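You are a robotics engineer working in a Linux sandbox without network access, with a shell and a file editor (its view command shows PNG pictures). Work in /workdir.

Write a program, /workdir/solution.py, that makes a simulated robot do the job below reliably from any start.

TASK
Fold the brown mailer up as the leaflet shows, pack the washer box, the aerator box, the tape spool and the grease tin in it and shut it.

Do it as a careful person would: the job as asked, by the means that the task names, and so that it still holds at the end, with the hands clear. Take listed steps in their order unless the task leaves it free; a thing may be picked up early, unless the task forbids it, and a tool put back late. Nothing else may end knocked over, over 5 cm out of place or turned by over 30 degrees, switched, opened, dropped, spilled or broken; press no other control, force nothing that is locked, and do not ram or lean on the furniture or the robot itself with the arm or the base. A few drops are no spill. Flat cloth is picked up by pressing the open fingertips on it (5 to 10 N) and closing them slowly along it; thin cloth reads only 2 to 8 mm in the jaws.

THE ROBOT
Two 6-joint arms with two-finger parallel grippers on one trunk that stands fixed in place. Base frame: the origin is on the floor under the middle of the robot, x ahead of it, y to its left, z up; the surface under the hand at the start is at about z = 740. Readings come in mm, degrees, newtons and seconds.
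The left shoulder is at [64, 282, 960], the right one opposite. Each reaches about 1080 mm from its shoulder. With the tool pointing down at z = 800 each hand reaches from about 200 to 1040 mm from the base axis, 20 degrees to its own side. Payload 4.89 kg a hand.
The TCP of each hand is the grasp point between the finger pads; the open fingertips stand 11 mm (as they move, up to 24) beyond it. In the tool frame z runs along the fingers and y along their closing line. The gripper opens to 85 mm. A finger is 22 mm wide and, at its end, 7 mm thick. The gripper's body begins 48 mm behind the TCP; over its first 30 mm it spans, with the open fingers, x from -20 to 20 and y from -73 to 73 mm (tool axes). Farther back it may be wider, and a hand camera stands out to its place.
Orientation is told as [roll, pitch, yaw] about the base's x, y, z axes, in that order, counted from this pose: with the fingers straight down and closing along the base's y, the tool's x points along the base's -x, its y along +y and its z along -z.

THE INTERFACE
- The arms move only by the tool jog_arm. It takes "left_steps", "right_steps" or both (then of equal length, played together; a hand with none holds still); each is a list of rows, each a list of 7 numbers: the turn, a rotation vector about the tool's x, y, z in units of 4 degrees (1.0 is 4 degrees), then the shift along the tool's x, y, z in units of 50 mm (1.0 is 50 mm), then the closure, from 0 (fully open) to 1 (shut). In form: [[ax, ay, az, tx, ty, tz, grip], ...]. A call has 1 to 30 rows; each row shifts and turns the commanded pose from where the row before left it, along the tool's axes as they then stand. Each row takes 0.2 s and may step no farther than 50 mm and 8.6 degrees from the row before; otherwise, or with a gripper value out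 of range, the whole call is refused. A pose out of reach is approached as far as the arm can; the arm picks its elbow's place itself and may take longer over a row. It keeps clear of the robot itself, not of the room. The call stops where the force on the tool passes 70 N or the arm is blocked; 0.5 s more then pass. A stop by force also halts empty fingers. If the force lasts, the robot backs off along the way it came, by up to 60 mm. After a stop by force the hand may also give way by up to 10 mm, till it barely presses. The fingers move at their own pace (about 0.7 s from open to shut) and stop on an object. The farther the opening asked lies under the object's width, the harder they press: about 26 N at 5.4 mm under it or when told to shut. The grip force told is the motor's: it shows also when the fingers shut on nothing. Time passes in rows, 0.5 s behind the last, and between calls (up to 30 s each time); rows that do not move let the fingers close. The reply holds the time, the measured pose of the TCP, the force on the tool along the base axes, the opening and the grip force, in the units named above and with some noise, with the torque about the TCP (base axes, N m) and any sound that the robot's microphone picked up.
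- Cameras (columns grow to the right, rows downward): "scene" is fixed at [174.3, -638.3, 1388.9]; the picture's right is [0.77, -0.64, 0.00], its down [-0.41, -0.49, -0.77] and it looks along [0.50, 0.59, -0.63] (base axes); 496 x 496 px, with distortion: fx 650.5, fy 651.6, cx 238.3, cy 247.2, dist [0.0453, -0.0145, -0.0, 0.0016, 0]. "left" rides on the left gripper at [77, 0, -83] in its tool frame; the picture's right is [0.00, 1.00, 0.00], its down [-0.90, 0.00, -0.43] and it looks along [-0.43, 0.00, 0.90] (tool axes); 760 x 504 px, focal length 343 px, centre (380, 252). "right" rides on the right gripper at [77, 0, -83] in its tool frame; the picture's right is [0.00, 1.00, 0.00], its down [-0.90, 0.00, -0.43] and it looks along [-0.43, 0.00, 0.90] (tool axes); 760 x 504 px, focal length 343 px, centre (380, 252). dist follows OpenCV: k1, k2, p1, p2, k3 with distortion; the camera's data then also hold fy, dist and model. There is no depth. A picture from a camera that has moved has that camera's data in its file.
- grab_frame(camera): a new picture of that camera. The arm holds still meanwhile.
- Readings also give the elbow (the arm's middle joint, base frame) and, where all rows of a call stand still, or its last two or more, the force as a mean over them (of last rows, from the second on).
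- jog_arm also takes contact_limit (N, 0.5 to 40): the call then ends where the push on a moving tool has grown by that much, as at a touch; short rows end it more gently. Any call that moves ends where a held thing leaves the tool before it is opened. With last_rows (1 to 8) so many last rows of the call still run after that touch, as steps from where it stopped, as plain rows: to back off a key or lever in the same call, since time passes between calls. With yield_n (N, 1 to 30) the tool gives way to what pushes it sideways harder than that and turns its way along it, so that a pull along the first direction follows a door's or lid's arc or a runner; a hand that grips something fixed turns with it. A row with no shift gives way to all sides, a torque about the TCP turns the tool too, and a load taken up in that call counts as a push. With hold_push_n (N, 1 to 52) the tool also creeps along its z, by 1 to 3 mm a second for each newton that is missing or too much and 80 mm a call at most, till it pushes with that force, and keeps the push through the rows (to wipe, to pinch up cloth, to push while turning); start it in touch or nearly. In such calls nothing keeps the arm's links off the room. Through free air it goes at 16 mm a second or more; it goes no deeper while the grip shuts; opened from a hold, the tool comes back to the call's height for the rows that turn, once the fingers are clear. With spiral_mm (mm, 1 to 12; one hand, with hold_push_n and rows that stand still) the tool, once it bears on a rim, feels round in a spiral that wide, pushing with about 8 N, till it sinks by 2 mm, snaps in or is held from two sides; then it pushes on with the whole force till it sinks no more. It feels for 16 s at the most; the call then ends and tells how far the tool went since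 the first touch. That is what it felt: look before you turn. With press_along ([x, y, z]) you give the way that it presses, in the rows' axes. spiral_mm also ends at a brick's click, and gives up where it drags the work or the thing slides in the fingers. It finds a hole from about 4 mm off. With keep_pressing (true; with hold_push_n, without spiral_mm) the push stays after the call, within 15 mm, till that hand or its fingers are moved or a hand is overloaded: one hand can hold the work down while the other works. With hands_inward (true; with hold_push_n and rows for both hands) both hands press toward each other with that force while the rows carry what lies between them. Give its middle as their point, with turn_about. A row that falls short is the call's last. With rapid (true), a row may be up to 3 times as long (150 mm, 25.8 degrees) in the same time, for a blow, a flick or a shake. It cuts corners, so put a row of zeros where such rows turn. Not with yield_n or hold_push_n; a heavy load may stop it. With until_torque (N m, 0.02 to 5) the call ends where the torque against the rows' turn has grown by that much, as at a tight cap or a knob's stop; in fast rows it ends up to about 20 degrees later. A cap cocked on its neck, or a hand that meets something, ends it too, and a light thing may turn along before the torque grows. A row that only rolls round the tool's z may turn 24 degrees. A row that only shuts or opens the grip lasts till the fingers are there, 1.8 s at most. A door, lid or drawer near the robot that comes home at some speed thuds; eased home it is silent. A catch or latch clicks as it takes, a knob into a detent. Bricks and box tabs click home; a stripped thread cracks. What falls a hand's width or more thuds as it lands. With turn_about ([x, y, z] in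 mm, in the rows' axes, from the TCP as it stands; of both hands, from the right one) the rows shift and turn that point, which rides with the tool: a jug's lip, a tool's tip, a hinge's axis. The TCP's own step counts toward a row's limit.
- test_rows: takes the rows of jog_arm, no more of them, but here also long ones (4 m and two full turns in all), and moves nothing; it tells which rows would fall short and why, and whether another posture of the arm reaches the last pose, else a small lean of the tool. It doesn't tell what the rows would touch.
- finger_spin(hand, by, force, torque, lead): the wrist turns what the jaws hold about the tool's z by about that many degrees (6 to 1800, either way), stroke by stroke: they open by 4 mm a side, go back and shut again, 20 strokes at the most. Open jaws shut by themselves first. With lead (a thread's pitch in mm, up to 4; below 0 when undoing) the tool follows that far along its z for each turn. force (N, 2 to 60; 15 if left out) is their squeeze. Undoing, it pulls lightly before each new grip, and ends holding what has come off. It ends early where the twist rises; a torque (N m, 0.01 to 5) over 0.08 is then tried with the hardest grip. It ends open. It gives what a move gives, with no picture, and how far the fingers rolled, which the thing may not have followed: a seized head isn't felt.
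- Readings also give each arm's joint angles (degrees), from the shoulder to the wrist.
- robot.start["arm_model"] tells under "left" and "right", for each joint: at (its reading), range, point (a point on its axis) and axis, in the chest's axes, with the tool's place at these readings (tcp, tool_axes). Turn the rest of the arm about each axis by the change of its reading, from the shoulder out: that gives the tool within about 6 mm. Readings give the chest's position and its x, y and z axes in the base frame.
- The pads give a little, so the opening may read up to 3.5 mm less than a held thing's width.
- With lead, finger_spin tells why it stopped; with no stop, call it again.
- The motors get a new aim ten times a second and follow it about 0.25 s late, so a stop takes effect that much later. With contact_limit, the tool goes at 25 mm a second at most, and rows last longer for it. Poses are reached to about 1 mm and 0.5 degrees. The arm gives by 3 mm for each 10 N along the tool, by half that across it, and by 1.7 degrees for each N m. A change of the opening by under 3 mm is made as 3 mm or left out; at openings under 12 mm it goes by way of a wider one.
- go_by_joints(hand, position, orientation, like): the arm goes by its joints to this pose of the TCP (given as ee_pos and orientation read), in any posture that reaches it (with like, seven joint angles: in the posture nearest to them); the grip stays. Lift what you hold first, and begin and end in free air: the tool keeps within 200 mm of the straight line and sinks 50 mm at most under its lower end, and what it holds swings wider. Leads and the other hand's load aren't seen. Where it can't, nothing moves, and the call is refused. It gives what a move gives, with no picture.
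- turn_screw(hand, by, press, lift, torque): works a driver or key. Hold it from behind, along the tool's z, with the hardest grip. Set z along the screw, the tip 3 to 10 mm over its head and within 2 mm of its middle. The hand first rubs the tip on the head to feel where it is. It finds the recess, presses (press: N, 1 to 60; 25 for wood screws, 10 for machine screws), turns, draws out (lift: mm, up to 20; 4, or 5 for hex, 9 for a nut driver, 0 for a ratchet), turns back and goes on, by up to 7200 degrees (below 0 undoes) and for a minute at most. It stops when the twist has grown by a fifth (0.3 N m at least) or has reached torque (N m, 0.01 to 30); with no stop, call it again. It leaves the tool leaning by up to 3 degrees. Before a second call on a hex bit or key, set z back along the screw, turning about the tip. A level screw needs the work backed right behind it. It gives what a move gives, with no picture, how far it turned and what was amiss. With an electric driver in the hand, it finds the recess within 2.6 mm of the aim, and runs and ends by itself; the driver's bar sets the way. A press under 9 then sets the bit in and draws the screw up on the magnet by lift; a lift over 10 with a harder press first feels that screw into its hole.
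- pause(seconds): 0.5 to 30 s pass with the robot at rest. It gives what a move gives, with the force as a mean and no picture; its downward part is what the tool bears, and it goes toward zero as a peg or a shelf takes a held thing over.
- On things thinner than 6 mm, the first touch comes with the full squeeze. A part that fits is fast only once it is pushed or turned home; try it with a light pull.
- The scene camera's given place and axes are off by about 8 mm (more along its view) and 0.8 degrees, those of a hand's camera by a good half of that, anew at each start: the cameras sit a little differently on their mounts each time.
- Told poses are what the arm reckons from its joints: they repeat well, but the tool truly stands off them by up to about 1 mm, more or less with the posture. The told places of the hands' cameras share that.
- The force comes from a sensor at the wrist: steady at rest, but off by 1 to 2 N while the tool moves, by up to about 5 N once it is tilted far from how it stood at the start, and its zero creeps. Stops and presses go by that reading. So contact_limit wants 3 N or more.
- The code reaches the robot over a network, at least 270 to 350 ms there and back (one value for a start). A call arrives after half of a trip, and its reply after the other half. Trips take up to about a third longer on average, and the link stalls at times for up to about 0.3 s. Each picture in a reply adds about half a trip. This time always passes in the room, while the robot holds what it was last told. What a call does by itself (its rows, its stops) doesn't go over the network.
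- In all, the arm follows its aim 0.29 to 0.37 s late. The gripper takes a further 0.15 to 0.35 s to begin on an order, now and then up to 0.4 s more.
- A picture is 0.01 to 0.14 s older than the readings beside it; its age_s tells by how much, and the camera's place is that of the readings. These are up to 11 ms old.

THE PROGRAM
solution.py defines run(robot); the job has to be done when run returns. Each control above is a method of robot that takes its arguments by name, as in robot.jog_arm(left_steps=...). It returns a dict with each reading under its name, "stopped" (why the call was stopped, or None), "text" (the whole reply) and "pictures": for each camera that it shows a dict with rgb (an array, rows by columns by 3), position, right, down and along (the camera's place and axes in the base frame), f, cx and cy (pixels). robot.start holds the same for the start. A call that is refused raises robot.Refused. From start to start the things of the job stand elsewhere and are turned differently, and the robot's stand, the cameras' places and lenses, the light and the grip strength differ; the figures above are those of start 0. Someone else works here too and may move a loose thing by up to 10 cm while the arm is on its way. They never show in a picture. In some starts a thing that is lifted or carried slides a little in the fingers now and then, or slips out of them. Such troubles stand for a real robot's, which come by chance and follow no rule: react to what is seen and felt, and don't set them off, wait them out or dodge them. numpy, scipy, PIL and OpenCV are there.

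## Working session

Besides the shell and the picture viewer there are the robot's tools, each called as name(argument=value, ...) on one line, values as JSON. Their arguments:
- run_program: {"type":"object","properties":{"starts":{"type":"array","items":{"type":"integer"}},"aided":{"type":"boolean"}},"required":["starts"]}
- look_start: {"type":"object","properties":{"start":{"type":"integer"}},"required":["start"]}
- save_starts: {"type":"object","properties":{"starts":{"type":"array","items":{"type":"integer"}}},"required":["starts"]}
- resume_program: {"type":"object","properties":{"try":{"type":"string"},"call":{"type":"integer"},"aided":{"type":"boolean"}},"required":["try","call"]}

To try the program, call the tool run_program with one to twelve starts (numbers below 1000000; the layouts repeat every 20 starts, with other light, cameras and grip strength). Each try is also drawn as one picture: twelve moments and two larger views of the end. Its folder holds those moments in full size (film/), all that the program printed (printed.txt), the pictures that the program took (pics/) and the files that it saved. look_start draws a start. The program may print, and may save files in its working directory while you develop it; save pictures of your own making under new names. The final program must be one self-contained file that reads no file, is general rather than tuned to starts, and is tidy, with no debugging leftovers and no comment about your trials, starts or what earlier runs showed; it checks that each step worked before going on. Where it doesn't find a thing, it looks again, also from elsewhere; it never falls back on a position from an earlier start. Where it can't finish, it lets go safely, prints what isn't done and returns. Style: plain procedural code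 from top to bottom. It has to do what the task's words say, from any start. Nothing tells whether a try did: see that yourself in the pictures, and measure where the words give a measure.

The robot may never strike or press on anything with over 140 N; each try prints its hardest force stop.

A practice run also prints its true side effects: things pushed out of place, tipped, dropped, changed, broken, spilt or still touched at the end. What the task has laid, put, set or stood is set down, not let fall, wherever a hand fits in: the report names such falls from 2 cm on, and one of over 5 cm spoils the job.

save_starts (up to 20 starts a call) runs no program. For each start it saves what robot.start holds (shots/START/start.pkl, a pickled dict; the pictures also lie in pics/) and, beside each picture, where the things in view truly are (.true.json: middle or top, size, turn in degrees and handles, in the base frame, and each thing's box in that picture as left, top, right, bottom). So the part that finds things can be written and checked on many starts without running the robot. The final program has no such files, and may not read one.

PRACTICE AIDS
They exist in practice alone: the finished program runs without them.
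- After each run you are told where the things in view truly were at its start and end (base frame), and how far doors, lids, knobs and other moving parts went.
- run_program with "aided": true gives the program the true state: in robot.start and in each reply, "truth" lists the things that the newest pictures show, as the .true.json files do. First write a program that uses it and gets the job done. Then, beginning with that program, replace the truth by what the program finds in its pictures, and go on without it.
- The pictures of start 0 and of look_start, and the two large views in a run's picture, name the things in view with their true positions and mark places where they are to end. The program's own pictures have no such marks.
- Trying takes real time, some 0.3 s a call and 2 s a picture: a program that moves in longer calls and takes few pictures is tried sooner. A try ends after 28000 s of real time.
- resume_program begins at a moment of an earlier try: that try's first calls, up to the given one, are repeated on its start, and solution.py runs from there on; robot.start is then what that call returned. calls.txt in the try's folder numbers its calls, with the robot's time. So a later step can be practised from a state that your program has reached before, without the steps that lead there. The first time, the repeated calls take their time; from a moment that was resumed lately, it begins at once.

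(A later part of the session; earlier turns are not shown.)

```bash
cd /workdir && cat src/a_motion.py src/b_vision.py
```

```text
import re
from itertools import product

import cv2
import numpy as np
from scipy.optimize import least_squares
from scipy.spatial.transform import Rotation

TABLE = 740.0
HAND = {1: 'right', -1: 'left'}
UP = np.array([0.0, 0.0, 1.0])
FRONT = np.array([0.0, -1.0, 0.0])
OUT = np.array([1.0, 0.0, 0.0])

# The robot, its latest reply, the commanded poses and the work frame.
S = {}


class Trouble(Exception):
    """A step that could not be done."""


# ---------------------------------------------------------------- geometry

def sind(a):
    return np.sin(np.radians(a))


def cosd(a):
    return np.cos(np.radians(a))


def unit(v):
    return np.asarray(v, float) / np.linalg.norm(v)


def turn(axis, degrees):
    return Rotation.from_rotvec(unit(axis) * np.radians(degrees)).as_matrix()


def wrap(angle, period=360.0):
    return (angle + period / 2) % period - period / 2


def tool(lean=0.0, toward=0.0, camera=FRONT):
    """Tool axes with the wrist leaning toward a compass angle (0 is +u, 90 is +v)."""
    z = -np.array([sind(lean) * cosd(toward), sind(lean) * sind(toward), cosd(lean)])
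    x = unit(camera - z * (z @ camera))
    return np.column_stack([x, np.cross(z, x), z])


def finger_length(width):
    """How far the fingertips stand beyond the TCP."""
    return float(np.interp(width, [0, 21, 43, 64, 75, 85], [23.7, 23.9, 21.9, 17.9, 14.6, 10.7]))


def set_frame(x, y, yaw):
    """Lay the work frame (u to the right, v toward the lid, z up) on the table."""
    S['origin'] = np.array([x, y, TABLE])
    S['axes'] = turn(UP, yaw)


def frame_pose():
    return np.array([*S['origin'][:2], np.degrees(np.arctan2(S['axes'][1, 0], S['axes'][0, 0]))])


def in_frame(x, y, height=0.0, side=1):
    """A point over the table in the work frame."""
    return frame_axes(side).T @ ([x, y, TABLE + height] - S['origin'])


def frame_axes(side):
    """Work frame axes; for side -1 they are mirrored, so one path serves both sides."""
    return S['axes'] * [side, 1, 1]


# ------------------------------------------------------------------ motion

def measured(hand):
    reply = S['reply']
    axes = Rotation.from_euler('xyz', reply[hand + '_orientation'], degrees=True).as_matrix() * [-1, 1, -1]
    return np.array(reply[hand + '_ee_pos'], float), axes


def tip_of(hand, side=1):
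    """Measured place of the point between the fingertips, in the work frame."""
    place, axes = measured(hand)
    tip = place + axes[:, 2] * finger_length(S['reply'][hand + '_opening'])
    return frame_axes(side).T @ (tip - S['origin'])


def aimed(hand, side=1):
    """The commanded pose as a waypoint: (tip, tool axes, opening) in the work frame."""
    place, axes, width = S['aim'][hand]
    frame = frame_axes(side)
    return frame.T @ (place + axes[:, 2] * finger_length(width) - S['origin']), frame.T @ axes * [1, side, 1], width


def shifted(way, by):
    return (np.asarray(way[0], float) + by, way[1], way[2])


def poses_along(hand, side, ways, step):
    """One TCP pose a row through the waypoints; a fourth item sets a waypoint's own step."""
    frame = frame_axes(side)
    tip, axes, width = aimed(hand, side)
    poses = []
    for way in ways:
        to_tip, to_axes, to_width = np.asarray(way[0], float), way[1], way[2]
        swing = Rotation.from_matrix(axes.T @ to_axes).as_rotvec()
        angle = np.degrees(np.linalg.norm(swing))
        length = np.linalg.norm(to_tip - tip)
        reach = length + 0.45 * angle + abs(finger_length(to_width) - finger_length(width))
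        count = int(np.ceil(max(1, length / (way[3] if len(way) > 3 else step), reach / 49, angle / 8.4) - 1e-6))
        for part in np.arange(1, count + 1) / count:
            now = frame @ axes @ Rotation.from_rotvec(swing * part).as_matrix() * [1, side, 1]
            opening = width + (to_width - width) * part
            point = S['origin'] + frame @ (tip + (to_tip - tip) * part)
            poses.append((point - now[:, 2] * finger_length(opening), now, opening))
        tip, axes, width = to_tip, to_axes, to_width
    return poses


def move(side=1, work=(), hold=(), step=45, rest=0, **options):
    """Run the hand of that side through work and the other one through hold, then rest so many rows.

    Gives False if a touch, a force or the reach ended the move early.
    """
    paths = {HAND[side * sign]: poses_along(HAND[side * sign], side, ways, step)
             for sign, ways in ((1, work), (-1, hold)) if len(ways)}
    first, count = 0, max(map(len, paths.values())) + rest
    while first < count:
        steps = {}
        for hand, path in paths.items():
            rows = []
            for index in range(first, min(first + 30, count)):
                place, axes, _ = S['aim'][hand]
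                to_place, to_axes, width = S['aim'][hand] = path[min(index, len(path) - 1)]
                swing = Rotation.from_matrix(axes.T @ to_axes).as_rotvec(degrees=True) / 4
                rows.append([*map(float, swing), *map(float, axes.T @ (to_place - place) / 50), float(np.clip(1 - width / 85, 0, 1))])
            steps[hand + '_steps'] = rows
        reply = S['reply'] = S['robot'].jog_arm(**steps, **options)
        stop = reply['stopped'] or ''
        S['clicks'] += reply['text'].count('click')
        if not stop and 'out of reach' not in reply['text']:
            first += 30
            continue
        wanted = dict(S['aim'])
        for hand in HAND.values() if stop else paths:
            S['aim'][hand] = (*measured(hand), S['aim'][hand][2])
        if 'left the tool' not in stop:
            return False
        first = min(count - 1, first + max(0, int(re.search(r'row (\d+)', stop).group(1)) - 2))
        for hand in wanted:
            paths.setdefault(hand, [wanted[hand]])
    return True


def travel(side, way, height=0, rest=0):
    """Go to a waypoint: up, across at that height or more, and down."""
    here = aimed(HAND[side], side)
    top = max(here[0][2], way[0][2], height)
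    return move(side, work=[shifted(here, (top - here[0][2]) * UP), shifted(way, (top - way[0][2]) * UP), way], rest=rest)


def grip(side, width):
    """Change the opening while the TCP stands still; gives the opening reached."""
    hand = HAND[side]
    S['aim'][hand] = (*S['aim'][hand][:2], width)
    S['reply'] = S['robot'].jog_arm(**{hand + '_steps': [[0.0] * 6 + [1 - width / 85]]})
    S['clicks'] += S['reply']['text'].count('click')
    return S['reply'][hand + '_opening']


def wait(seconds):
    S['reply'] = S['robot'].pause(seconds=seconds)


def attempt(step, complaint, *arguments, tries=3):
    """Run a step until it tells that it has worked."""
    if not any(step(*arguments) for _ in range(tries)):
        raise Trouble(complaint)


def begin(robot):
    S.update(robot=robot, reply=robot.start)
    S['aim'] = {hand: (*measured(hand), min(85.0, robot.start[hand + '_opening'])) for hand in HAND.values()}
    S.update(mounts=dict(left=np.zeros(6), right=np.zeros(6)), items={}, box=[], clicks=0)
    set_frame(0, 0, -90)

# ------------------------------------------------------------------ seeing

# Outline of the flat blank about the middle of its base, anticlockwise.
HALF_BLANK = np.array([(12, -119.5), (85, -119.5), (88, -117.7), (113.3, -116), (137.6, -102.2), (137.6, -58.8),
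                       (150.5, -58.2), (155, -54), (219.6, -51), (219.6, -40), (222.5, -40), (222.5, -20), (219.6, -20),
                       (219.6, 20), (222.5, 20), (222.5, 40), (219.6, 40), (219.6, 51), (155, 54), (150.5, 58.2),
                       (137.6, 58.8), (137.6, 102.2), (113.3, 116), (85, 118.3), (85, 123.4), (100, 131), (114, 144.2),
                       (131.5, 168.7), (131.5, 204.7), (78, 223.2), (78, 228.7), (73.2, 231.7), (73.2, 264.7),
                       (68, 278.7), (58, 286), (47, 287.4)])
BLANK = np.vstack([HALF_BLANK, HALF_BLANK[::-1] * [-1, 1]])

# Colours are pairs of log(R/G) and log(G/B), counted from the grey of the table.
CARD = np.array([0.19, 0.27])

# For each item: its colour, its size and its place (u, v) on the floor of the box.
ITEMS = {'washer box': dict(colour=(-0.59, -0.66), size=(58, 40, 18), place=(-35, 28)),
         'aerator box': dict(colour=(-0.65, 0.44), size=(50, 34, 18), place=(36, 31)),
         'tape spool': dict(colour=(1.12, 0.09), size=(50, 50, 17), place=(36, -17)),
         'grease tin': dict(colour=(0.2, 1.2), size=(42, 42, 17), place=(-37, -21))}


def view_from(hand, picture):
    light = np.log(cv2.GaussianBlur(picture['rgb'].astype(np.float32), (0, 0), 0.7) + 4)
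    colour = light[..., :2] - light[..., 1:]
    rough = colour[::4, ::4].reshape(-1, 2)
    grey = np.median(rough[rough[:, 1] < np.percentile(rough[:, 1], 15) + 0.14], axis=0)
    return dict(hand=hand, light=light, colour=colour - grey, place=np.array(picture['position'], float),
                axes=np.column_stack([picture['right'], picture['down'], picture['along']]),
                f=picture['f'], centre=np.array([picture['cx'], picture['cy']]) - 0.5)


def look(hand):
    return view_from(hand, S['robot'].grab_frame(camera=hand)['pictures'][hand])


def camera_of(view):
    """Place and axes of the camera, corrected for how it sits on its mount."""
    mount = S['mounts'][view['hand']]
    return view['place'] + view['axes'] @ mount[:3], view['axes'] @ Rotation.from_rotvec(mount[3:], degrees=True).as_matrix()


def project(view, points):
    place, axes = camera_of(view)
    rays = (points - place) @ axes
    return view['centre'] + view['f'] * rays[..., :2] / np.maximum(rays[..., 2:], 1)


def on_table(view, pixel, height):
    place, axes = camera_of(view)
    ray = axes @ [*(pixel - view['centre']), view['f']]
    return place + ray * (TABLE + height - place[2]) / ray[2]


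def sample(image, pixels):
    """Values at a grid of pixels; NaN outside the picture."""
    pixels = pixels.astype(np.float32)
    return cv2.remap(image, pixels[..., 0], pixels[..., 1], cv2.INTER_LINEAR, borderValue=(np.nan,) * 3)


def placed(points, pose):
    """Points of a thing that lies on the table at pose (x, y, yaw), in the base frame."""
    return points @ turn(UP, pose[2]).T + [pose[0], pose[1], TABLE]


def top_view(view, image, xs, ys):
    return sample(image, project(view, np.stack(np.broadcast_arrays(xs[:, None], ys, TABLE), axis=-1)))


def brownness(view):
    return view['colour'] @ np.float32([0.9, 3.0])


def spot_blank(views):
    """Rough pose of the flat blank, or None."""
    cell, reach = 4.0, 80
    xs, ys = np.arange(0, 1300, cell), np.arange(-800, 900, cell)
    card = np.max([np.nan_to_num(top_view(view, brownness(view), xs, ys)).clip(0, 1) for view in views], axis=0)
    found = []
    for yaw in range(0, 360, 3):
        shape = np.zeros((2 * reach + 1,) * 2, np.float32)
        cv2.fillPoly(shape, [np.int32(np.round(BLANK @ turn(UP, yaw)[:2, :2].T / cell)[:, ::-1] + reach)], 1)
        band = cv2.dilate(shape, np.ones((13, 13))) - shape
        _, score, _, (column, row) = cv2.minMaxLoc(cv2.matchTemplate(card, (shape - band) / shape.sum(), cv2.TM_CCORR))
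        found.append((score, xs[row + reach], ys[column + reach], yaw))
    score, *pose = max(found)
    return np.array(pose) if score > 0.5 else None


def blank_edges(view, pose):
    """The blank's outline as the camera sees it: the lower edge of a side that faces it, else the upper."""
    eye = (camera_of(view)[0][:2] - pose[:2]) @ turn(UP, pose[2])[:2, :2]
    edges = []
    for a, b in zip(BLANK, np.roll(BLANK, -1, axis=0)):
        height = 0 if (eye - a) @ [b[1] - a[1], a[0] - b[0]] > 0 else 3
        edges.append(([*a, height], [*b, height]))
    return np.array(edges)


def side_edges(view, pose):
    """The outline of the side wall that lies flat under the camera."""
    edges = blank_edges(view, pose)
    side = np.sign((view['place'][:2] - pose[:2]) @ [cosd(pose[2]), sind(pose[2])])
    return edges[np.all((side * edges[..., 0] > 137) & (np.abs(edges[..., 1]) < 59), axis=1)]


def box_edges(view, pose):
    """The outer edges of the rim at the front and the sides, seen from above the box."""
    rim = np.array([(-90, 25, 64), (-90, -58, 64), (90, -58, 64), (90, 25, 64)], float)
    return np.stack([rim[:-1], rim[1:]], axis=1)


def shows_card(view, side, us, vs, zs):
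    """Whether the camera sees card at a grid of places in the work frame."""
    points = np.stack(np.meshgrid(us, vs, zs), axis=-1).reshape(1, -1, 3)
    return np.mean(sample(brownness(view), project(view, S['origin'] + points @ frame_axes(side).T)) > 0.55) > 0.5


def match_edges(view, edges, pose, reach):
    """Search across the edges, by reach mm, for the step from card on their left to anything else.

    Gives the points for which there is one, the pixels of the steps, the outward normals and how many were in view.
    """
    points, ahead = [], []
    for a, b in edges:
        count = int(np.linalg.norm(b - a) / 7)
        points += [a + (b - a) * (k + 1) / (count + 1) for k in range(count)]
        ahead += [unit(b - a)] * count
    points = np.array(points)
    pixels = project(view, placed(points, pose))
    along = project(view, placed(points + ahead, pose)) - pixels
    scale = np.linalg.norm(along, axis=1, keepdims=True) + 1e-6
    normals = along[:, ::-1] * [-1, 1] / scale
    span = min(40, int(reach * np.median(scale)) + 2)
    offsets = np.arange(-span - 4, span + 4.1, 0.5)
    profile = sample(brownness(view), pixels[:, None] + offsets[:, None] * normals[:, None]).clip(-0.2, 1.2)
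    seen = ~np.isnan(profile).any(axis=1)
    ramp = np.linspace(8, -8, 17) * np.exp(-np.linspace(8, -8, 17) ** 2 / 24)
    step = np.lib.stride_tricks.sliding_window_view(np.nan_to_num(profile), 17, axis=1) @ (ramp / ramp[:8].sum())
    peak = step >= step.max(axis=1, keepdims=True) - 0.1
    peak &= np.abs(np.arange(step.shape[1]) - step.argmax(axis=1)[:, None]) < 6
    offset = (peak @ offsets[8:-8]) / peak.sum(axis=1)
    good = seen & (step.max(axis=1) > 0.4)
    return points[good], (pixels + offset[:, None] * normals)[good], normals[good], seen.sum()


def fit_card(views, edges_of, pose, reaches=(12, 6, 3), calibrate=False):
    """Refine a pose (and, to calibrate, the camera mounts) so that the model's edges lie on the card's.

    Gives the pose and the share of the edges in view that agree with it.
    """
    def misfit(values, matches):
        if calibrate:
            S['mounts'] = dict(left=values[3:9], right=values[9:])
        gaps = np.concatenate([((project(view, placed(points, values)) - pixels) * normals).sum(axis=1)
                               for view, (points, pixels, normals, _) in zip(views, matches)])
        return gaps

    values = np.r_[pose, S['mounts']['left'], S['mounts']['right']] if calibrate else np.array(pose, float)
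    spread = np.r_[200, 200, 100, [4, 4, 6, 0.4, 0.4, 0.4] * 2][:len(values)]
    usual = np.r_[pose, np.zeros(12)][:len(values)]
    for reach in reaches:
        matches = [match_edges(view, edges_of(view, values[:3]), values[:3], reach) for view in views]
        if sum(len(match[0]) for match in matches) < 12:
            return values[:3], 0.0
        for _ in range(3):
            weight = 1 / np.hypot(1, misfit(values, matches) / (reach / 3))
            values = least_squares(lambda v: np.r_[weight * misfit(v, matches), (v - usual) / spread], values, x_scale=spread, method='lm').x
    return values[:3], np.sum(np.abs(misfit(values, matches)) < 2) / sum(match[3] for match in matches)


def table_edge(views, pose):
    """The x of the table's near edge: the straight line that all views show at one place on the table's plane."""
    xs, ys = np.arange(max(220, pose[0] - 380), pose[0] - 40), pose[1] + np.arange(-450, 450, 4.0)
    lines = []
    for view in views:
        plan = top_view(view, view['light'], xs, ys)
        change = (np.linalg.norm(plan[6:] - plan[:-6], axis=2) / 0.12).clip(0, 1)
        count = np.sum(~np.isnan(change), axis=1)
        line = np.nansum(change, axis=1) / np.maximum(count, 1)
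        lines.append(np.where((count[:-9] > 50) & (count[9:] > 50), line[:-9] - line[9:], np.nan))
    count = np.sum(~np.isnan(lines), axis=0)
    score = np.where(count >= 3, np.nansum(lines, axis=0) / (count + 1), 0)
    best = np.flatnonzero((score > 0.7 * score.max()) & (score > 0.12))
    return float(xs[best[best > best[-1] - 8] + 3].mean()) if len(best) else None


def item_corners(name):
    length, width, height = ITEMS[name]['size']
    if length == width:
        ring = [(length / 2 * cosd(a), length / 2 * sind(a)) for a in range(0, 360, 12)]
    else:
        ring = [(a * length / 2, b * width / 2) for a in (-1, 1) for b in (-1, 1)]
    return np.array([(*point, z) for point in ring for z in (0, height)])


def tint_of(view, name):
    """How much each pixel has of the item's colour, about 1 on the item."""
    colour = np.float32(ITEMS[name]['colour'])
    colour = colour / (colour @ colour)
    return view['colour'] @ colour - 2 * np.abs(view['colour'] @ (colour[::-1] * [-1, 1]))


def spot_item(view, name):
    """The patch of the item's colour that best fits its shape, as (misfit in mm, pose), or None."""
    tint = tint_of(view, name)
    mask = np.uint8(tint > 0.12) & cv2.dilate(np.uint8(tint > 0.4), np.ones((61, 61)))
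    mask = cv2.morphologyEx(mask, cv2.MORPH_CLOSE, np.ones((5, 5)))
    ways = np.array([(cosd(a), sind(a)) for a in range(0, 360, 10)]).T
    corners = item_corners(name)
    found = []
    for contour in cv2.findContours(mask, cv2.RETR_EXTERNAL, cv2.CHAIN_APPROX_SIMPLE)[0]:
        extent = (contour[:, 0] @ ways).max(axis=0)
        middle = on_table(view, ways @ extent / 18, 9)
        scale = view['f'] / ((middle - view['place']) @ view['axes'][:, 2])
        if not 12 * scale < extent.mean() < 50 * scale:
            continue
        for yaw in (0, 45, 90, 135)[:1 if len(corners) > 8 else 4]:
            def misfit(pose):
                gaps = ((project(view, placed(corners, pose)) @ ways).max(axis=0) - extent) / scale
                return gaps - np.clip(gaps.mean(), -2, 1)

            fit = least_squares(misfit, [*middle[:2], yaw], loss='soft_l1', ftol=1e-3)
            found.append((float(np.sqrt(np.mean(fit.fun ** 2))), tuple(fit.x)))
    return min(found, default=None)
```

```bash
cd /workdir && cat src/c_place.py src/d_fold.py
```

```text
# ------------------------------------------------------------ looking round

def over(side, x, y, height, yaw=0):
    """Waypoint with the open hand pointing down over a spot, drawn in toward the shoulder if that is too far."""
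    shoulder, reach = np.array([64, -282 * side]), np.sqrt(790 ** 2 - (height + 22) ** 2)
    spot = shoulder + ([x, y] - shoulder) * min(1, reach / np.linalg.norm([x, y] - shoulder))
    return (in_frame(*spot, height, side), turn(UP, yaw - side * (frame_pose()[2] + 90)) @ tool(), 85)


def look_at(side, way):
    travel(side, way, rest=2)
    return look(HAND[side])


def look_from(side, x, y, height, yaw=0):
    return look_at(side, over(side, x, y, height, yaw))


def stand_by(side):
    travel(side, over(side, 520, -400 * side, 280))


def look_with_both(x, y, apart, height=310):
    right, left = (over(1, x, y - apart, height), over(-1, x, y + apart, height))
    move(work=[shifted(aimed('right'), max(0, 150 - aimed('right')[0][2]) * UP), right],
         hold=[shifted(aimed('left'), max(0, 150 - aimed('left')[0][2]) * UP), (left[0] * [-1, 1, 1], *right[1:])], rest=2)
    return [look(hand) for hand in HAND.values()]


def refit(view, edges_of):
    """Lay the work frame on the mailer if the view shows its edges; gives whether it does."""
    old = frame_pose()
    for shift in sorted(product((0, 22, -22, 45, -45), (0, 22, -22, 45, -45), [0]), key=np.linalg.norm):
        pose, share = fit_card([view], edges_of, old + shift, (14, 8, 4, 3))
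        if share > 0.7:
            set_frame(*pose); mark('refit %.2f by %s' % (share, np.round(pose - old, 1)), blank=pose)
            return True
    return False


def locate(side, way, edges_of):
    """Lay the work frame on the mailer as seen from a waypoint, or else from near it; gives the view."""
    for aside in ((0, 0, 0), (0, 0, 50), (30, -20, 20)):
        view = look_at(side, shifted(way, aside))
        if refit(view, edges_of):
            return view
    raise Trouble('the mailer does not look as it should')


def survey():
    """Find the blank, learn from it how the hand cameras sit, then find the table's edge and the items."""
    views = []
    for x, apart in ((480, 300), (700, 300), (600, 150), (400, 150)):
        views += look_with_both(x, 0, apart)
        pose = spot_blank(views)
        if pose is not None and len(views) > 2:
            break
    else:
        raise Trouble('the mailer is not to be seen')
    x, y, _ = placed(np.array([0, 60, 0]), pose)
    close = []
    for side in HAND:
        stand_by(-side)
        close += [look_from(side, x - 150, y - 50 * side, 330), look_from(side, x, y - 40 * side, 280, 60),
                  look_from(side, x - 20, y - 90 * side, 210, -60)]
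    stand_by(-1)
    pose = spot_blank(close)
    if pose is None:
        raise Trouble('the mailer is not to be seen')
    pose, share = fit_card(close, blank_edges, pose, (16, 10, 6, 3), calibrate=True); mark('calibrated %.2f %s' % (share, np.round(list(S['mounts'].values()), 1).tolist()), blank=pose)
    if share < 0.5:
        raise Trouble('the mailer does not have the expected outline')
    S['edge'] = table_edge(views + close, pose)
    if S['edge'] is None:
        S['edge'] = table_edge(look_with_both(pose[0] - 200, 0, 250) + look_with_both(pose[0] - 140, 0, 330, 240), pose)
    if S['edge'] is None:
        raise Trouble("the table's edge is not to be seen")
    mark('edge %.1f' % S['edge'])
    for name in ITEMS:
        if not note_item(name, views + close):
            search_item(name)
    return pose


def note_item(name, views, worst=2.2):
    """Keep the item's pose if one of the views shows it well."""
    found = [fit for fit in (spot_item(view, name) for view in views) if fit and S['edge'] - 10 < fit[1][0] < S['edge'] + 520]
    if not found or min(found)[0] > worst:
        return False
    S['items'][name] = np.array(min(found)[1]); mark('saw %.1f' % min(found)[0], item=name)
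    return True


def search_item(name):
    """Look for an item from one place after another, first on the side where it was."""
    first = -1 if S['items'].get(name, (0, 0))[1] > 0 else 1
    views = []
    for side in (first, -first):
        stand_by(-side)
        for ahead, aside in ((120, 380), (320, 380), (300, 170), (60, 170), (200, 520)):
            views.append(look_from(side, S['edge'] + ahead, -aside * side, 290))
            if note_item(name, views[-1:]):
                return
    if not note_item(name, views, 8):
        raise Trouble('the %s is not to be seen' % name)


# ------------------------------------------------------------ moving items

GRASP_HEIGHT = 7.0


def gap_to(outline, point):
    """Distance of a point from a convex or concave outline; below 0 inside."""
    return -cv2.pointPolygonTest(np.float32(outline[:, :2]), (float(point[0]), float(point[1])), True)


def others_than(name):
    """Outlines of what the fingers have to keep clear of when they take that item."""
    corners = [placed(item_corners(other), pose) for other, pose in S['items'].items() if other != name] + S['box']
    return [cv2.convexHull(np.float32(points[:, :2]))[:, 0] for points in corners]


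def too_far(name):
    """Whether the item lies too far from the shoulder for an upright hand."""
    x, y, _ = S['items'][name]
    return np.hypot(x - 64, abs(y) - 282) > 820


def best_grasp(name, lengthwise):
    """The closing line (its yaw from the item's length) that leaves the fingers most room, the width along it and that room."""
    x, y, yaw = S['items'][name]
    length, width, _ = ITEMS[name]['size']
    if length == width:
        grasps = [(a - 90 - yaw, length) for a in range(-60, 91, 30)]
    else:
        grasps = [(0, length), (90, width)][:1 if lengthwise else 2]
    found = []
    for angle, size in grasps:
        pads = placed(np.array([(a * (size / 2 + 12), b * 8, 0) for a in (-1, 1) for b in (-1, 1)]), (x, y, yaw + angle))
        room = min([12] + [gap_to(other, pad) - 4 for other in others_than(name) for pad in pads])
        found.append((room - abs(wrap(yaw + angle + 90, 180)) / (8 if too_far(name) else 50) - 3 * (size < length), angle, size, room))
    return max(found)[1:]


def holding(side, size):
    return abs(S['reply'][HAND[side] + '_opening'] - size + 1) < 4.5


def pick_up(name, pitch=0, lengthwise=False):
    """Look at an item from close by, take it and lift it a little.

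    Gives the side of the hand, the closing line's yaw from the item's length and the width held, or None.
    """
    def at(height, opening):
        x, y, yaw = S['items'][name]
        return (in_frame(x, y, height, side), turn(UP, wrap(side * (yaw + angle - frame_pose()[2]), 180)) @ tool(pitch, -90), opening)

    before = S['items'][name]
    side = -1 if before[1] > 0 else 1
    angle, size, _ = best_grasp(name, lengthwise)
    if not note_item(name, [look_at(side, at(80, 85))], 3.5):
        search_item(name)
        return None
    if np.linalg.norm((S['items'][name] - before)[:2]) > 15:
        return None
    angle, size, _ = best_grasp(name, lengthwise)
    move(side, work=[at(70, 85), at(28, size + 16)])
    if move(side, work=[at(GRASP_HEIGHT, size + 16)], step=6, contact_limit=8):
        move(side, work=[at(GRASP_HEIGHT, size + 4)], rest=1)
        grip(side, size - 8); mark('gripped %.1f' % S['reply'][HAND[side] + '_opening'])
        if holding(side, size):
            move(side, work=[shifted(aimed(HAND[side], side), 30 * UP)], step=15)
        if holding(side, size):
            return side, angle, size
    grip(side, min(85, size + 20))
    travel(side, at(80, 85)); mark('missed')
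    return None


def free_spot(name, outlines):
    """A spot at the side of the table, clear of the work, the other items and those outlines."""
    x, y, _ = S['items'][name]
    spots = [(a, b * np.sign(y)) for a in np.arange(max(460, S['edge'] + 60), min(850, S['edge'] + 380), 15) for b in (410, 440)]
    return max(spots, key=lambda spot: 20 * min([75] + [gap_to(other, spot) for other in others_than(name) + outlines])
               - abs(spot[0] - 600) - 0.3 * abs(spot[0] - x) - abs(spot[1]))


def set_aside(name, outlines=()):
    """Stand an item at the side of the table with its length across the robot."""
    for _ in range(6):
        pitch = 20 * too_far(name)
        held = pick_up(name, pitch)
        if not held:
            continue
        side, angle, size = held
        x, y = free_spot(name, list(outlines))
        tip, axes, width = aimed(HAND[side], side)
        now = np.degrees(np.arctan2(axes[0, 0], -axes[1, 0]))
        yaw = now if ITEMS[name]['size'][0] == ITEMS[name]['size'][1] else angle * np.sign(now)
        way = (in_frame(x, y, GRASP_HEIGHT, side), turn(UP, yaw) @ tool(pitch, -90), width)
        move(side, work=[shifted(way, 30 * UP)], step=30)
        carried = holding(side, size)
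        if carried:
            move(side, work=[way], step=6, contact_limit=8)
        grip(side, size + 14)
        move(side, work=[shifted(aimed(HAND[side], side), 30 * UP), (*shifted(way, 80 * UP)[:2], 85)], rest=2); mark('set aside')
        if not note_item(name, [look(HAND[side])], 3.5):
            search_item(name)
        if np.linalg.norm(S['items'][name][:2] - [x, y]) < 25:
            return
    raise Trouble('the %s could not be set aside' % name)


# ------------------------------------------------------- placing the blank

OVERHANG = 52.0


def lane(yaw):
    """The pose in which the blank, at that yaw, lies in front of the robot between the table's edge and the leaflet."""
    outline = BLANK @ turn(UP, yaw)[:2, :2].T
    low, high = outline.min(axis=0), outline.max(axis=0)
    fingers = 150 * abs(cosd(yaw)) + 68 * abs(sind(yaw))
    return np.array([S['edge'] + max(min(-15 - low[0], 405 - high[0]), fingers + 8), -(low[1] + high[1]) / 2, yaw])


def clear_the_way(pose):
    """Set aside what lies in the room that the blank and the hands need; tells whether there was any."""
    flat = np.column_stack([BLANK, 0 * BLANK[:, 0]])
    outlines = [placed(flat, pose + (lane(pose[2]) - pose) * part) for part in (0, 0.3, 0.6, 1)]
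    waiting = [name for name, item in S['items'].items() if abs(item[1]) < 375 or min(gap_to(o, item) for o in outlines) < 45]
    for name in sorted(waiting, key=lambda name: (-best_grasp(name, False)[2], -abs(S['items'][name][1]))):
        set_aside(name, outlines)
        if abs(S['items'][name][1]) < 375:
            raise Trouble('the %s is in the way' % name)
    return bool(waiting)


def find_blank(near):
    x, y, _ = placed(np.array([0, 60, 0]), near)
    views = []
    for ahead, apart in ((-30, 140), (80, 230), (-130, 230)):
        views += look_with_both(x + ahead, np.clip(y, -100, 100), apart, 280)
        pose = spot_blank(views)
        if pose is not None:
            pose, share = fit_card(views, blank_edges, pose); mark('blank %.2f' % share, blank=pose)
            if share > 0.5:
                for name in ITEMS:
                    note_item(name, views, 1.5)
                return pose
    raise Trouble('the flat mailer is not to be seen')


def slide_blank(route, corners):
    """Set a fingertip in two of the corners between ears and side walls and lead the blank along the route.

    Poses are (x, y, yaw); a corner is given by the signs of its u and v.
    """
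    set_frame(0, 0, 0)
    route = np.array(route)
    middle = turn(UP, (route[0, 2] + route[-1, 2]) / 2)
    camera = min((OUT, -OUT, FRONT, -FRONT), key=lambda c: (middle @ c)[0])
    reach = np.array([138.5, 59, 0]) + ([11, 7, 0] if camera[0] else [7, 11, 0])
    corners = sorted((np.array([*c, 0]) for c in corners), key=lambda c: (middle @ (c * reach))[1])

    def at(corner, pose, slack, height):
        axes = turn(UP, pose[2])
        return ([pose[0], pose[1], height] + axes @ ((reach + slack) * corner), axes @ tool(camera=camera), 0)

    right, left = ([at(c, route[0], 7, 150), at(c, route[0], 7, 70)] for c in corners)
    move(work=right, hold=left, rest=2)
    pose, share = fit_card([look(hand) for hand in HAND.values()], blank_edges, route[0]); mark('hover %.2f' % share, blank=pose)
    if share > 0.4 and np.abs(pose - route[0]).max() < 4:
        right, left = ([at(c, route[0], 7, 8), (*at(c, route[0], 7, -2), 5), (*at(c, route[0], 0.3, -2), 4)] for c in corners)
        move(work=right, hold=left)
        run = np.r_[0, np.cumsum(np.linalg.norm(np.diff(route, axis=0) * [1, 1, 2.9], axis=1))]
        poses = np.column_stack([np.interp(np.linspace(0, run[-1], int(run[-1] / 4) + 2), run, column) for column in route.T])
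        right, left = ([at(c, pose, 0.3, -2) for pose in poses] for c in corners)
        now = 0
        # A tab that comes back over the table's edge can catch on it: go back a little and lead it over again.
        for _ in range(6):
            done = move(work=right[now:], hold=left[now:], contact_limit=32); mark('slid')
            now = np.argmin([np.linalg.norm(a[0] - tip_of('right')) + np.linalg.norm(b[0] - tip_of('left')) for a, b in zip(right, left)])
            if done:
                break
            now = max(0, now - 2)
            move(work=[right[now]], hold=[left[now]], step=4)
        right, left = ([at(c, poses[now], 4, 0), at(c, poses[now], 6, 70)] for c in corners)
        move(work=right, hold=left)
    move(work=[shifted(aimed('right'), 80 * UP)], hold=[shifted(aimed('left'), 80 * UP)])
    set_frame(0, 0, -90)


def place_blank(pose):
    """Bring the blank square to the table's edge, lid away from the robot, with its front wall jutting out."""
    goal = np.array([S['edge'] + 119.5 - OVERHANG, 0, -90])
    for _ in range(12):
        if clear_the_way(pose):
            pose = find_blank(pose)
        askew = wrap(pose[2] - goal[2])
        pose[2] = goal[2] + askew
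        if -3 < pose[0] - goal[0] < 4.5 and abs(pose[1]) < 15 and abs(askew) < 1.5:
            return set_frame(*pose)
        if 0 < pose[0] - goal[0] < 60 and abs(pose[1]) < 15 and abs(askew) < 4:
            route, corners = [pose, goal - [2.5, 0, 0]], ((1, 1), (-1, 1))
        else:
            stages = []
            for sign in (1, -1):
                line = wrap(askew + 23.6 * sign, 180)
                left = askew + np.clip(line - askew, -70, 70) - line
                beyond = abs(line) > 72 or pose[0] - 165 * abs(sind(line)) < S['edge']
                stages.append((beyond, round(abs(left)), max(abs(line), 23.6), left, sign))
            *_, left, sign = min(stages)
            route = [pose] + [lane(goal[2] + a) for a in np.linspace(askew, left, 2 + int(abs(askew - left) / 8))]
            corners = ((1, sign), (-1, -sign))
        slide_blank(route, corners)
        pose = find_blank(route[-1])
    raise Trouble('the mailer could not be brought to the edge of the table')

# ----------------------------------------------------------------- folding

HALF_DEPTH = 56.5
HALF_WIDTH = 88.3
SLACK = 79.0
PRESS = -4.5
SET_TIME = 8.0
CLEAR = ((210, -20, 180), tool(10), 0)
SIDE_VIEW = ((150, -5, 190), tool(camera=OUT), 0)


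def about_u(hinge_v, angle, radius, u):
    """Point at that angle from +v (toward up) around a crease that runs along u."""
    return np.array([u, hinge_v + radius * cosd(angle), 1.5 + radius * sind(angle)])


def pressing(u, v, axes):
    """Waypoints that set the shut fingers on the flat card with about 20 N."""
    corner = 8 * abs(axes[2, 0]) + 7 * abs(axes[2, 1])
    return [((u, v, 16 + corner), axes, 0), ((u, v, corner - 5.5), axes, 0, 8)]


def lower_pad(point, axes, width, depth=0.0):
    """Waypoint that puts the inner face of the lower pad on a point, depth from its tip."""
    across = axes[:, 1] * np.sign(axes[2, 1])
    return (point + axes[:, 2] * depth + across * width / 2, axes, width)


def raise_back_wall():
    upright, stand = tool(20, 180), tool(45, 180)

    entry = np.interp(S['origin'][0], [550, 600], [22, 14])

    def low(toward):
        return tool(60, toward, UP)

    move(work=[((120, 262, 120), low(entry), 0), ((120, 262, 12), low(entry), 0)],
         hold=[((-60, -117, 90), upright, 0), ((-60, -117, 12), upright, 0), ((-60, -117, -5), upright, 0, 4)]); mark('tilted')
    move(work=[((45, 252, 12), low(entry), 0, 25), ((45, 252, 20), low(entry), 0)]); mark('under')
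    move(hold=[((-60, -117, 15), upright, 0, 6), ((-120, -8, 45), stand, 0), *pressing(-120, -8, stand)]); mark('held')

    def behind(angle, radius):
        point = about_u(HALF_DEPTH, angle, radius, 45) + np.interp(angle, [10, 90], [12, 9.5]) * np.array([0, sind(angle), -cosd(angle)])
        return (point, low(np.interp(angle, [20, 75, 90, 120], [entry, 35, 35, 55])), 0)

    move(work=[behind(a, np.interp(a, [95, 140], [197, 52])) for a in (*np.linspace(12, 130, 20), *np.linspace(134, 155, 7))], rest=2); mark('over')
    wait(SET_TIME); mark('waited')
    move(work=[*(behind(a, 52)[:1] + (low(55), 0) for a in (145, 130, 115, 100, 85)), ((110, 120, 90), low(40), 0), ((220, 110, 150), low(25), 0), shifted(CLEAR, [20, 20, 10])]); mark('free')
    view = look_at(1, SIDE_VIEW)
    if refit(view, side_edges) and not shows_card(view, 1, (112, 120, 128), (92, 100), 0):
        return True
    place_blank(find_blank(frame_pose()))
    return False


def raise_front_wall():
    stand, axes, width = tool(25, 180), tool(36, -90, OUT), 64

    def at(angle):
        swing = turn(-OUT, angle)
        if angle < 52:
            return lower_pad([45, -HALF_DEPTH, 1.5] + swing @ [0, -63, -1.5], axes, width, 18)
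        return lower_pad([45, -HALF_DEPTH, 1.5] + swing @ [0, -45, -1.5], axes, width)

    start = shifted(at(0), [0, -19, -6])
    move(work=[((200, 60, 180), tool(10), 0), shifted(start, [40, 40, 130]), shifted(start, [0, 10, 70]), shifted(start, 25 * UP), start],
         hold=[shifted(aimed('left'), 25 * UP), ((-60, -20, 24), stand, 0), *pressing(-50, 18, stand)]); mark('ready')
    move(work=[shifted(at(0), -6 * UP)], step=10); mark('under')
    move(work=[at(a) for a in np.linspace(0, 137, 21)], rest=2); mark('over')
    wait(SET_TIME); mark('waited')
    move(work=[at(a) for a in (120, 100, 80, 60)] + [shifted(at(60), [0, 0, 70]), CLEAR],
         hold=[aimed('left')] * 4 + [((-50, 0, 30), stand, 0), ((-60, -20, 100), stand, 0)]); mark('free')
    locate(1, SIDE_VIEW, side_edges)
    move(work=[CLEAR])
    if take_front_wall(1, SLACK):
        return True
    leave_front_wall(1, SLACK)
    return False


def wall_hold(angle, rise=0.0, width=0, tilt=0.0):
    """The holding hand's waypoint with the front wall between its pads, the wall standing at that angle.

    rise lifts the hand, below 0 it presses; tilt tips the box back about its rear crease.
    """
    lean, tip_back = turn(OUT, 90 - angle), turn(OUT, -tilt)
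    tip = np.array([-36, -2 * HALF_DEPTH, 1.5]) + lean @ [0, 0, 36.5 + rise]
    return (tip_back @ tip + [0, HALF_DEPTH, 0], tip_back @ lean @ tool(18, 180, -OUT), width)


def pinching(side):
    """Whether one thickness of card is between the pads."""
    return 1.2 < S['reply'][HAND[side] + '_opening'] < 6


def take_front_wall(side, angle):
    move(side, hold=[wall_hold(angle, 110, 36), wall_hold(angle, 0, 36), wall_hold(angle, 0, 20)]); mark('astride')
    grip(-side, 0); mark('pinched %.1f' % S['reply'][HAND[-side] + '_opening'])
    return pinching(-side)


def leave_front_wall(side, angle):
    grip(-side, 30)
    move(side, hold=[wall_hold(angle, 110, 30), (CLEAR[0] * np.array([-1, 1, 1]), tool(10, 180), 0)]); mark('left')


def change_hands(side, angle):
    """The hand of this side stops holding the front wall and the other one takes over."""
    move(-side, hold=[wall_hold(angle)])
    if not take_front_wall(side, angle):
        raise Trouble('the front wall could not be taken over')
    leave_front_wall(-side, angle)
    move(side, hold=[wall_hold(angle, PRESS)])


def check_hold(side):
    """Look at the box, and take the front wall anew if it has slid in the holding hand or out of it; gives the view."""
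    held = frame_pose()
    view = locate(side, SIDE_VIEW, side_edges)
    move(side, work=[CLEAR])
    seen = frame_pose()
    if np.linalg.norm((seen - held) * [1, 1, 1.6]) < 4.5 and pinching(-side):
        return view
    set_frame(*held)
    leave_front_wall(side, SLACK)
    set_frame(*seen)
    view = locate(side, SIDE_VIEW, side_edges)
    move(side, work=[CLEAR])
    if not take_front_wall(side, SLACK):
        raise Trouble('the front wall could not be taken again')
    move(side, hold=[wall_hold(SLACK, PRESS)])
    return view


def carry_box():
    """Bring the box wholly onto the table, square to the robot and to where both hands reach round it."""
    x = max(500, S['edge'] + 80)
    move(hold=[wall_hold(SLACK, tilt=3)])
    set_frame(x, 0, -90)
    move(hold=[(*wall_hold(SLACK, tilt=3), 22), wall_hold(SLACK, PRESS)]); mark('carried')
    check_hold(1)
    return abs(S['origin'][0] - x) < 12 and abs(wrap(frame_pose()[2] + 90)) < 4


def fold_ear(side, end):
    """end is -1 for the front ear, 1 for the back ear."""

    def at(angle):
        axes = tool(32, -10) if end < 0 else tool(48, np.interp(angle, [20, 150], [10, -28]))
        along = np.array([cosd(angle), -end * sind(angle), 0])
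        behind = np.array([sind(angle), end * cosd(angle), 0])
        corner = 11 * abs(behind @ axes[:, 0]) + 7 * abs(behind @ axes[:, 1])
        return ([85, HALF_DEPTH * end, 20] + 40 * along + (1.5 + corner) * behind, axes, 0)

    start = shifted(at(0), [0, 25 * end, 0])
    if end < 0:
        move(side, work=[shifted(start, [30, 0, 90]), start])
    else:
        move(side, work=[shifted(start, [70, -60, 60]), shifted(start, [70, 0, 10]), start])
    mark('ready')
    move(side, work=[at(a) for a in np.linspace(0, 152 if end < 0 else 156, 14)], rest=2); mark('over')
    wait(SET_TIME / 2)
    move(side, work=[at(a) for a in (135, 110, 85, 65)] + [shifted(at(65), [40, -10 * end, 70])]); mark('free')


def fold_ears(side):
    for end in (1, -1):
        fold_ear(side, end)
    view = check_hold(side)
    return not any(shows_card(view, side, (108, 116, 124), v, (42, 50)) for v in (60, -66))


def behind_side_wall(angle):
    point = [HALF_WIDTH, np.interp(angle, [25, 65], [-41, -12]), 1.5] + turn([0, -1, 0], angle) @ [np.interp(angle, [5, 12, 45, 76], [124, 116, 116, 82]), 0, -1.5]
    return (point, tool(np.interp(angle, [20, 60], [55, 60])), 0)


def raise_side_wall(side):
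    start = behind_side_wall(4.5)
    move(side, work=[shifted(start, [45, 0, 70]), shifted(start, [45, 0, 2])], hold=[wall_hold(SLACK + a / 4, tilt=a) for a in np.linspace(0, 24, 6)]); mark('lifted')
    if pinching(-side):
        move(side, work=[start], step=15); mark('under')
    move(side, hold=[*(wall_hold(SLACK + a / 4, tilt=a) for a in np.linspace(20, 0, 6)), wall_hold(SLACK, PRESS)]); mark('down')
    if pinching(-side):
        move(side, work=[behind_side_wall(a) for a in np.linspace(12, 86, 11)]); mark('up')
        wait(SET_TIME / 2)
        move(side, work=[*(behind_side_wall(a) for a in (70, 55, 40, 30)), shifted(behind_side_wall(30), [60, 0, 40])]); mark('free')
    move(side, work=[shifted(CLEAR, 30 * OUT)])
    view = look_at(side, SIDE_VIEW)
    move(side, work=[shifted(CLEAR, 30 * OUT)])
    if pinching(-side) and not shows_card(view, side, (206, 214), (-30, 0, 30), 0):
        return True
    check_hold(side)
    return False


def roll_side_wall(side):
    """Roll the inner wall over the ears and down into the box; gives whether the wall is doubled."""
    width = 50

    def astride(height, lean, opening, gap=1.0):
        axes = tool(lean)
        return (np.array([89.8 + gap, -12, height]) + opening / 2 * np.array([-cosd(lean), 0, sind(lean)]), axes, opening)

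    move(side, work=[shifted(CLEAR, 40 * OUT), shifted(behind_side_wall(30), [60, 0, 40]), *(behind_side_wall(a) for a in np.linspace(30, 76, 7))]); mark('up')
    grip(side, width); mark('open')
    move(side, work=[astride(48, 60, width, 7)], hold=[wall_hold(90, PRESS)], step=10); mark('60')
    move(side, work=[astride(46, 40, width, 6), astride(44, 20, width, 3)]); mark('20')
    move(side, work=[astride(40, 0, width)]); mark('0')
    move(side, work=[astride(28, 0, width)], step=6); mark('down')
    move(side, work=[astride(28, 0, w, 2) for w in np.linspace(46, 30, 4)], rest=1); mark('closing')
    move(side, work=[astride(7, 0, 30, 2)], step=5); mark('deep')
    move(side, work=[astride(7, 0, 22, 3), astride(7, 0, 18, 4.1)], rest=3); mark('18')
    thick = grip(side, 0); mark('shut %.1f' % thick)
    grip(side, 26); mark('open')
    move(side, work=[shifted(aimed(HAND[side], side), 75 * UP)]); mark('free')
    return 6 < thick < 14


def press_side_wall(side):
    """Press the doubled wall down until its tabs click into the slots."""
    move(side, work=[((82, -5, 82), tool(), 0)], rest=3)
    move(side, work=[((82, -5, 57), tool(), 0)], step=4, rest=2); mark('pressed %.1f' % tip_of(HAND[side], side)[2])
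    low = tip_of(HAND[side], side)[2] < 67.5
    move(side, work=[((82, -5, 100), tool(), 0)]); mark('free')
    return low and S['clicks'] > 0


def lock_side_wall(side):
    S['clicks'] = 0
    for _ in range(3):
        if roll_side_wall(side) and (press_side_wall(side) or press_side_wall(side)):
            return
    raise Trouble('the %s side wall is not locked' % HAND[side])


def nudge_back_wall(side):
    axes = tool(50, 40, UP)
    move(side, work=[((220, 130, 150), axes, 0), ((40, 120, 130), axes, 0), ((40, 80, 130), axes, 0), ((40, 46, 130), axes, 0, 8)], rest=3); mark('nudged')
    move(side, work=[((40, 90, 130), axes, 0, 12), ((220, 130, 150), axes, 0)]); mark('free')


def fold_box():
    attempt(raise_back_wall, 'the back wall does not stand')
    attempt(raise_front_wall, 'the front wall does not stand')
    attempt(carry_box, 'the mailer could not be moved onto the table')
    attempt(fold_ears, 'the right ears are not folded in', 1)
    change_hands(-1, SLACK)
    attempt(fold_ears, 'the left ears are not folded in', -1)
    attempt(raise_side_wall, 'the left side wall is not raised', -1)
    change_hands(1, SLACK)
    attempt(raise_side_wall, 'the right side wall is not raised', 1)
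    nudge_back_wall(1)
    lock_side_wall(1)
    change_hands(-1, 90)
    lock_side_wall(-1)
    move(-1, work=[CLEAR])
    leave_front_wall(-1, 90)
```

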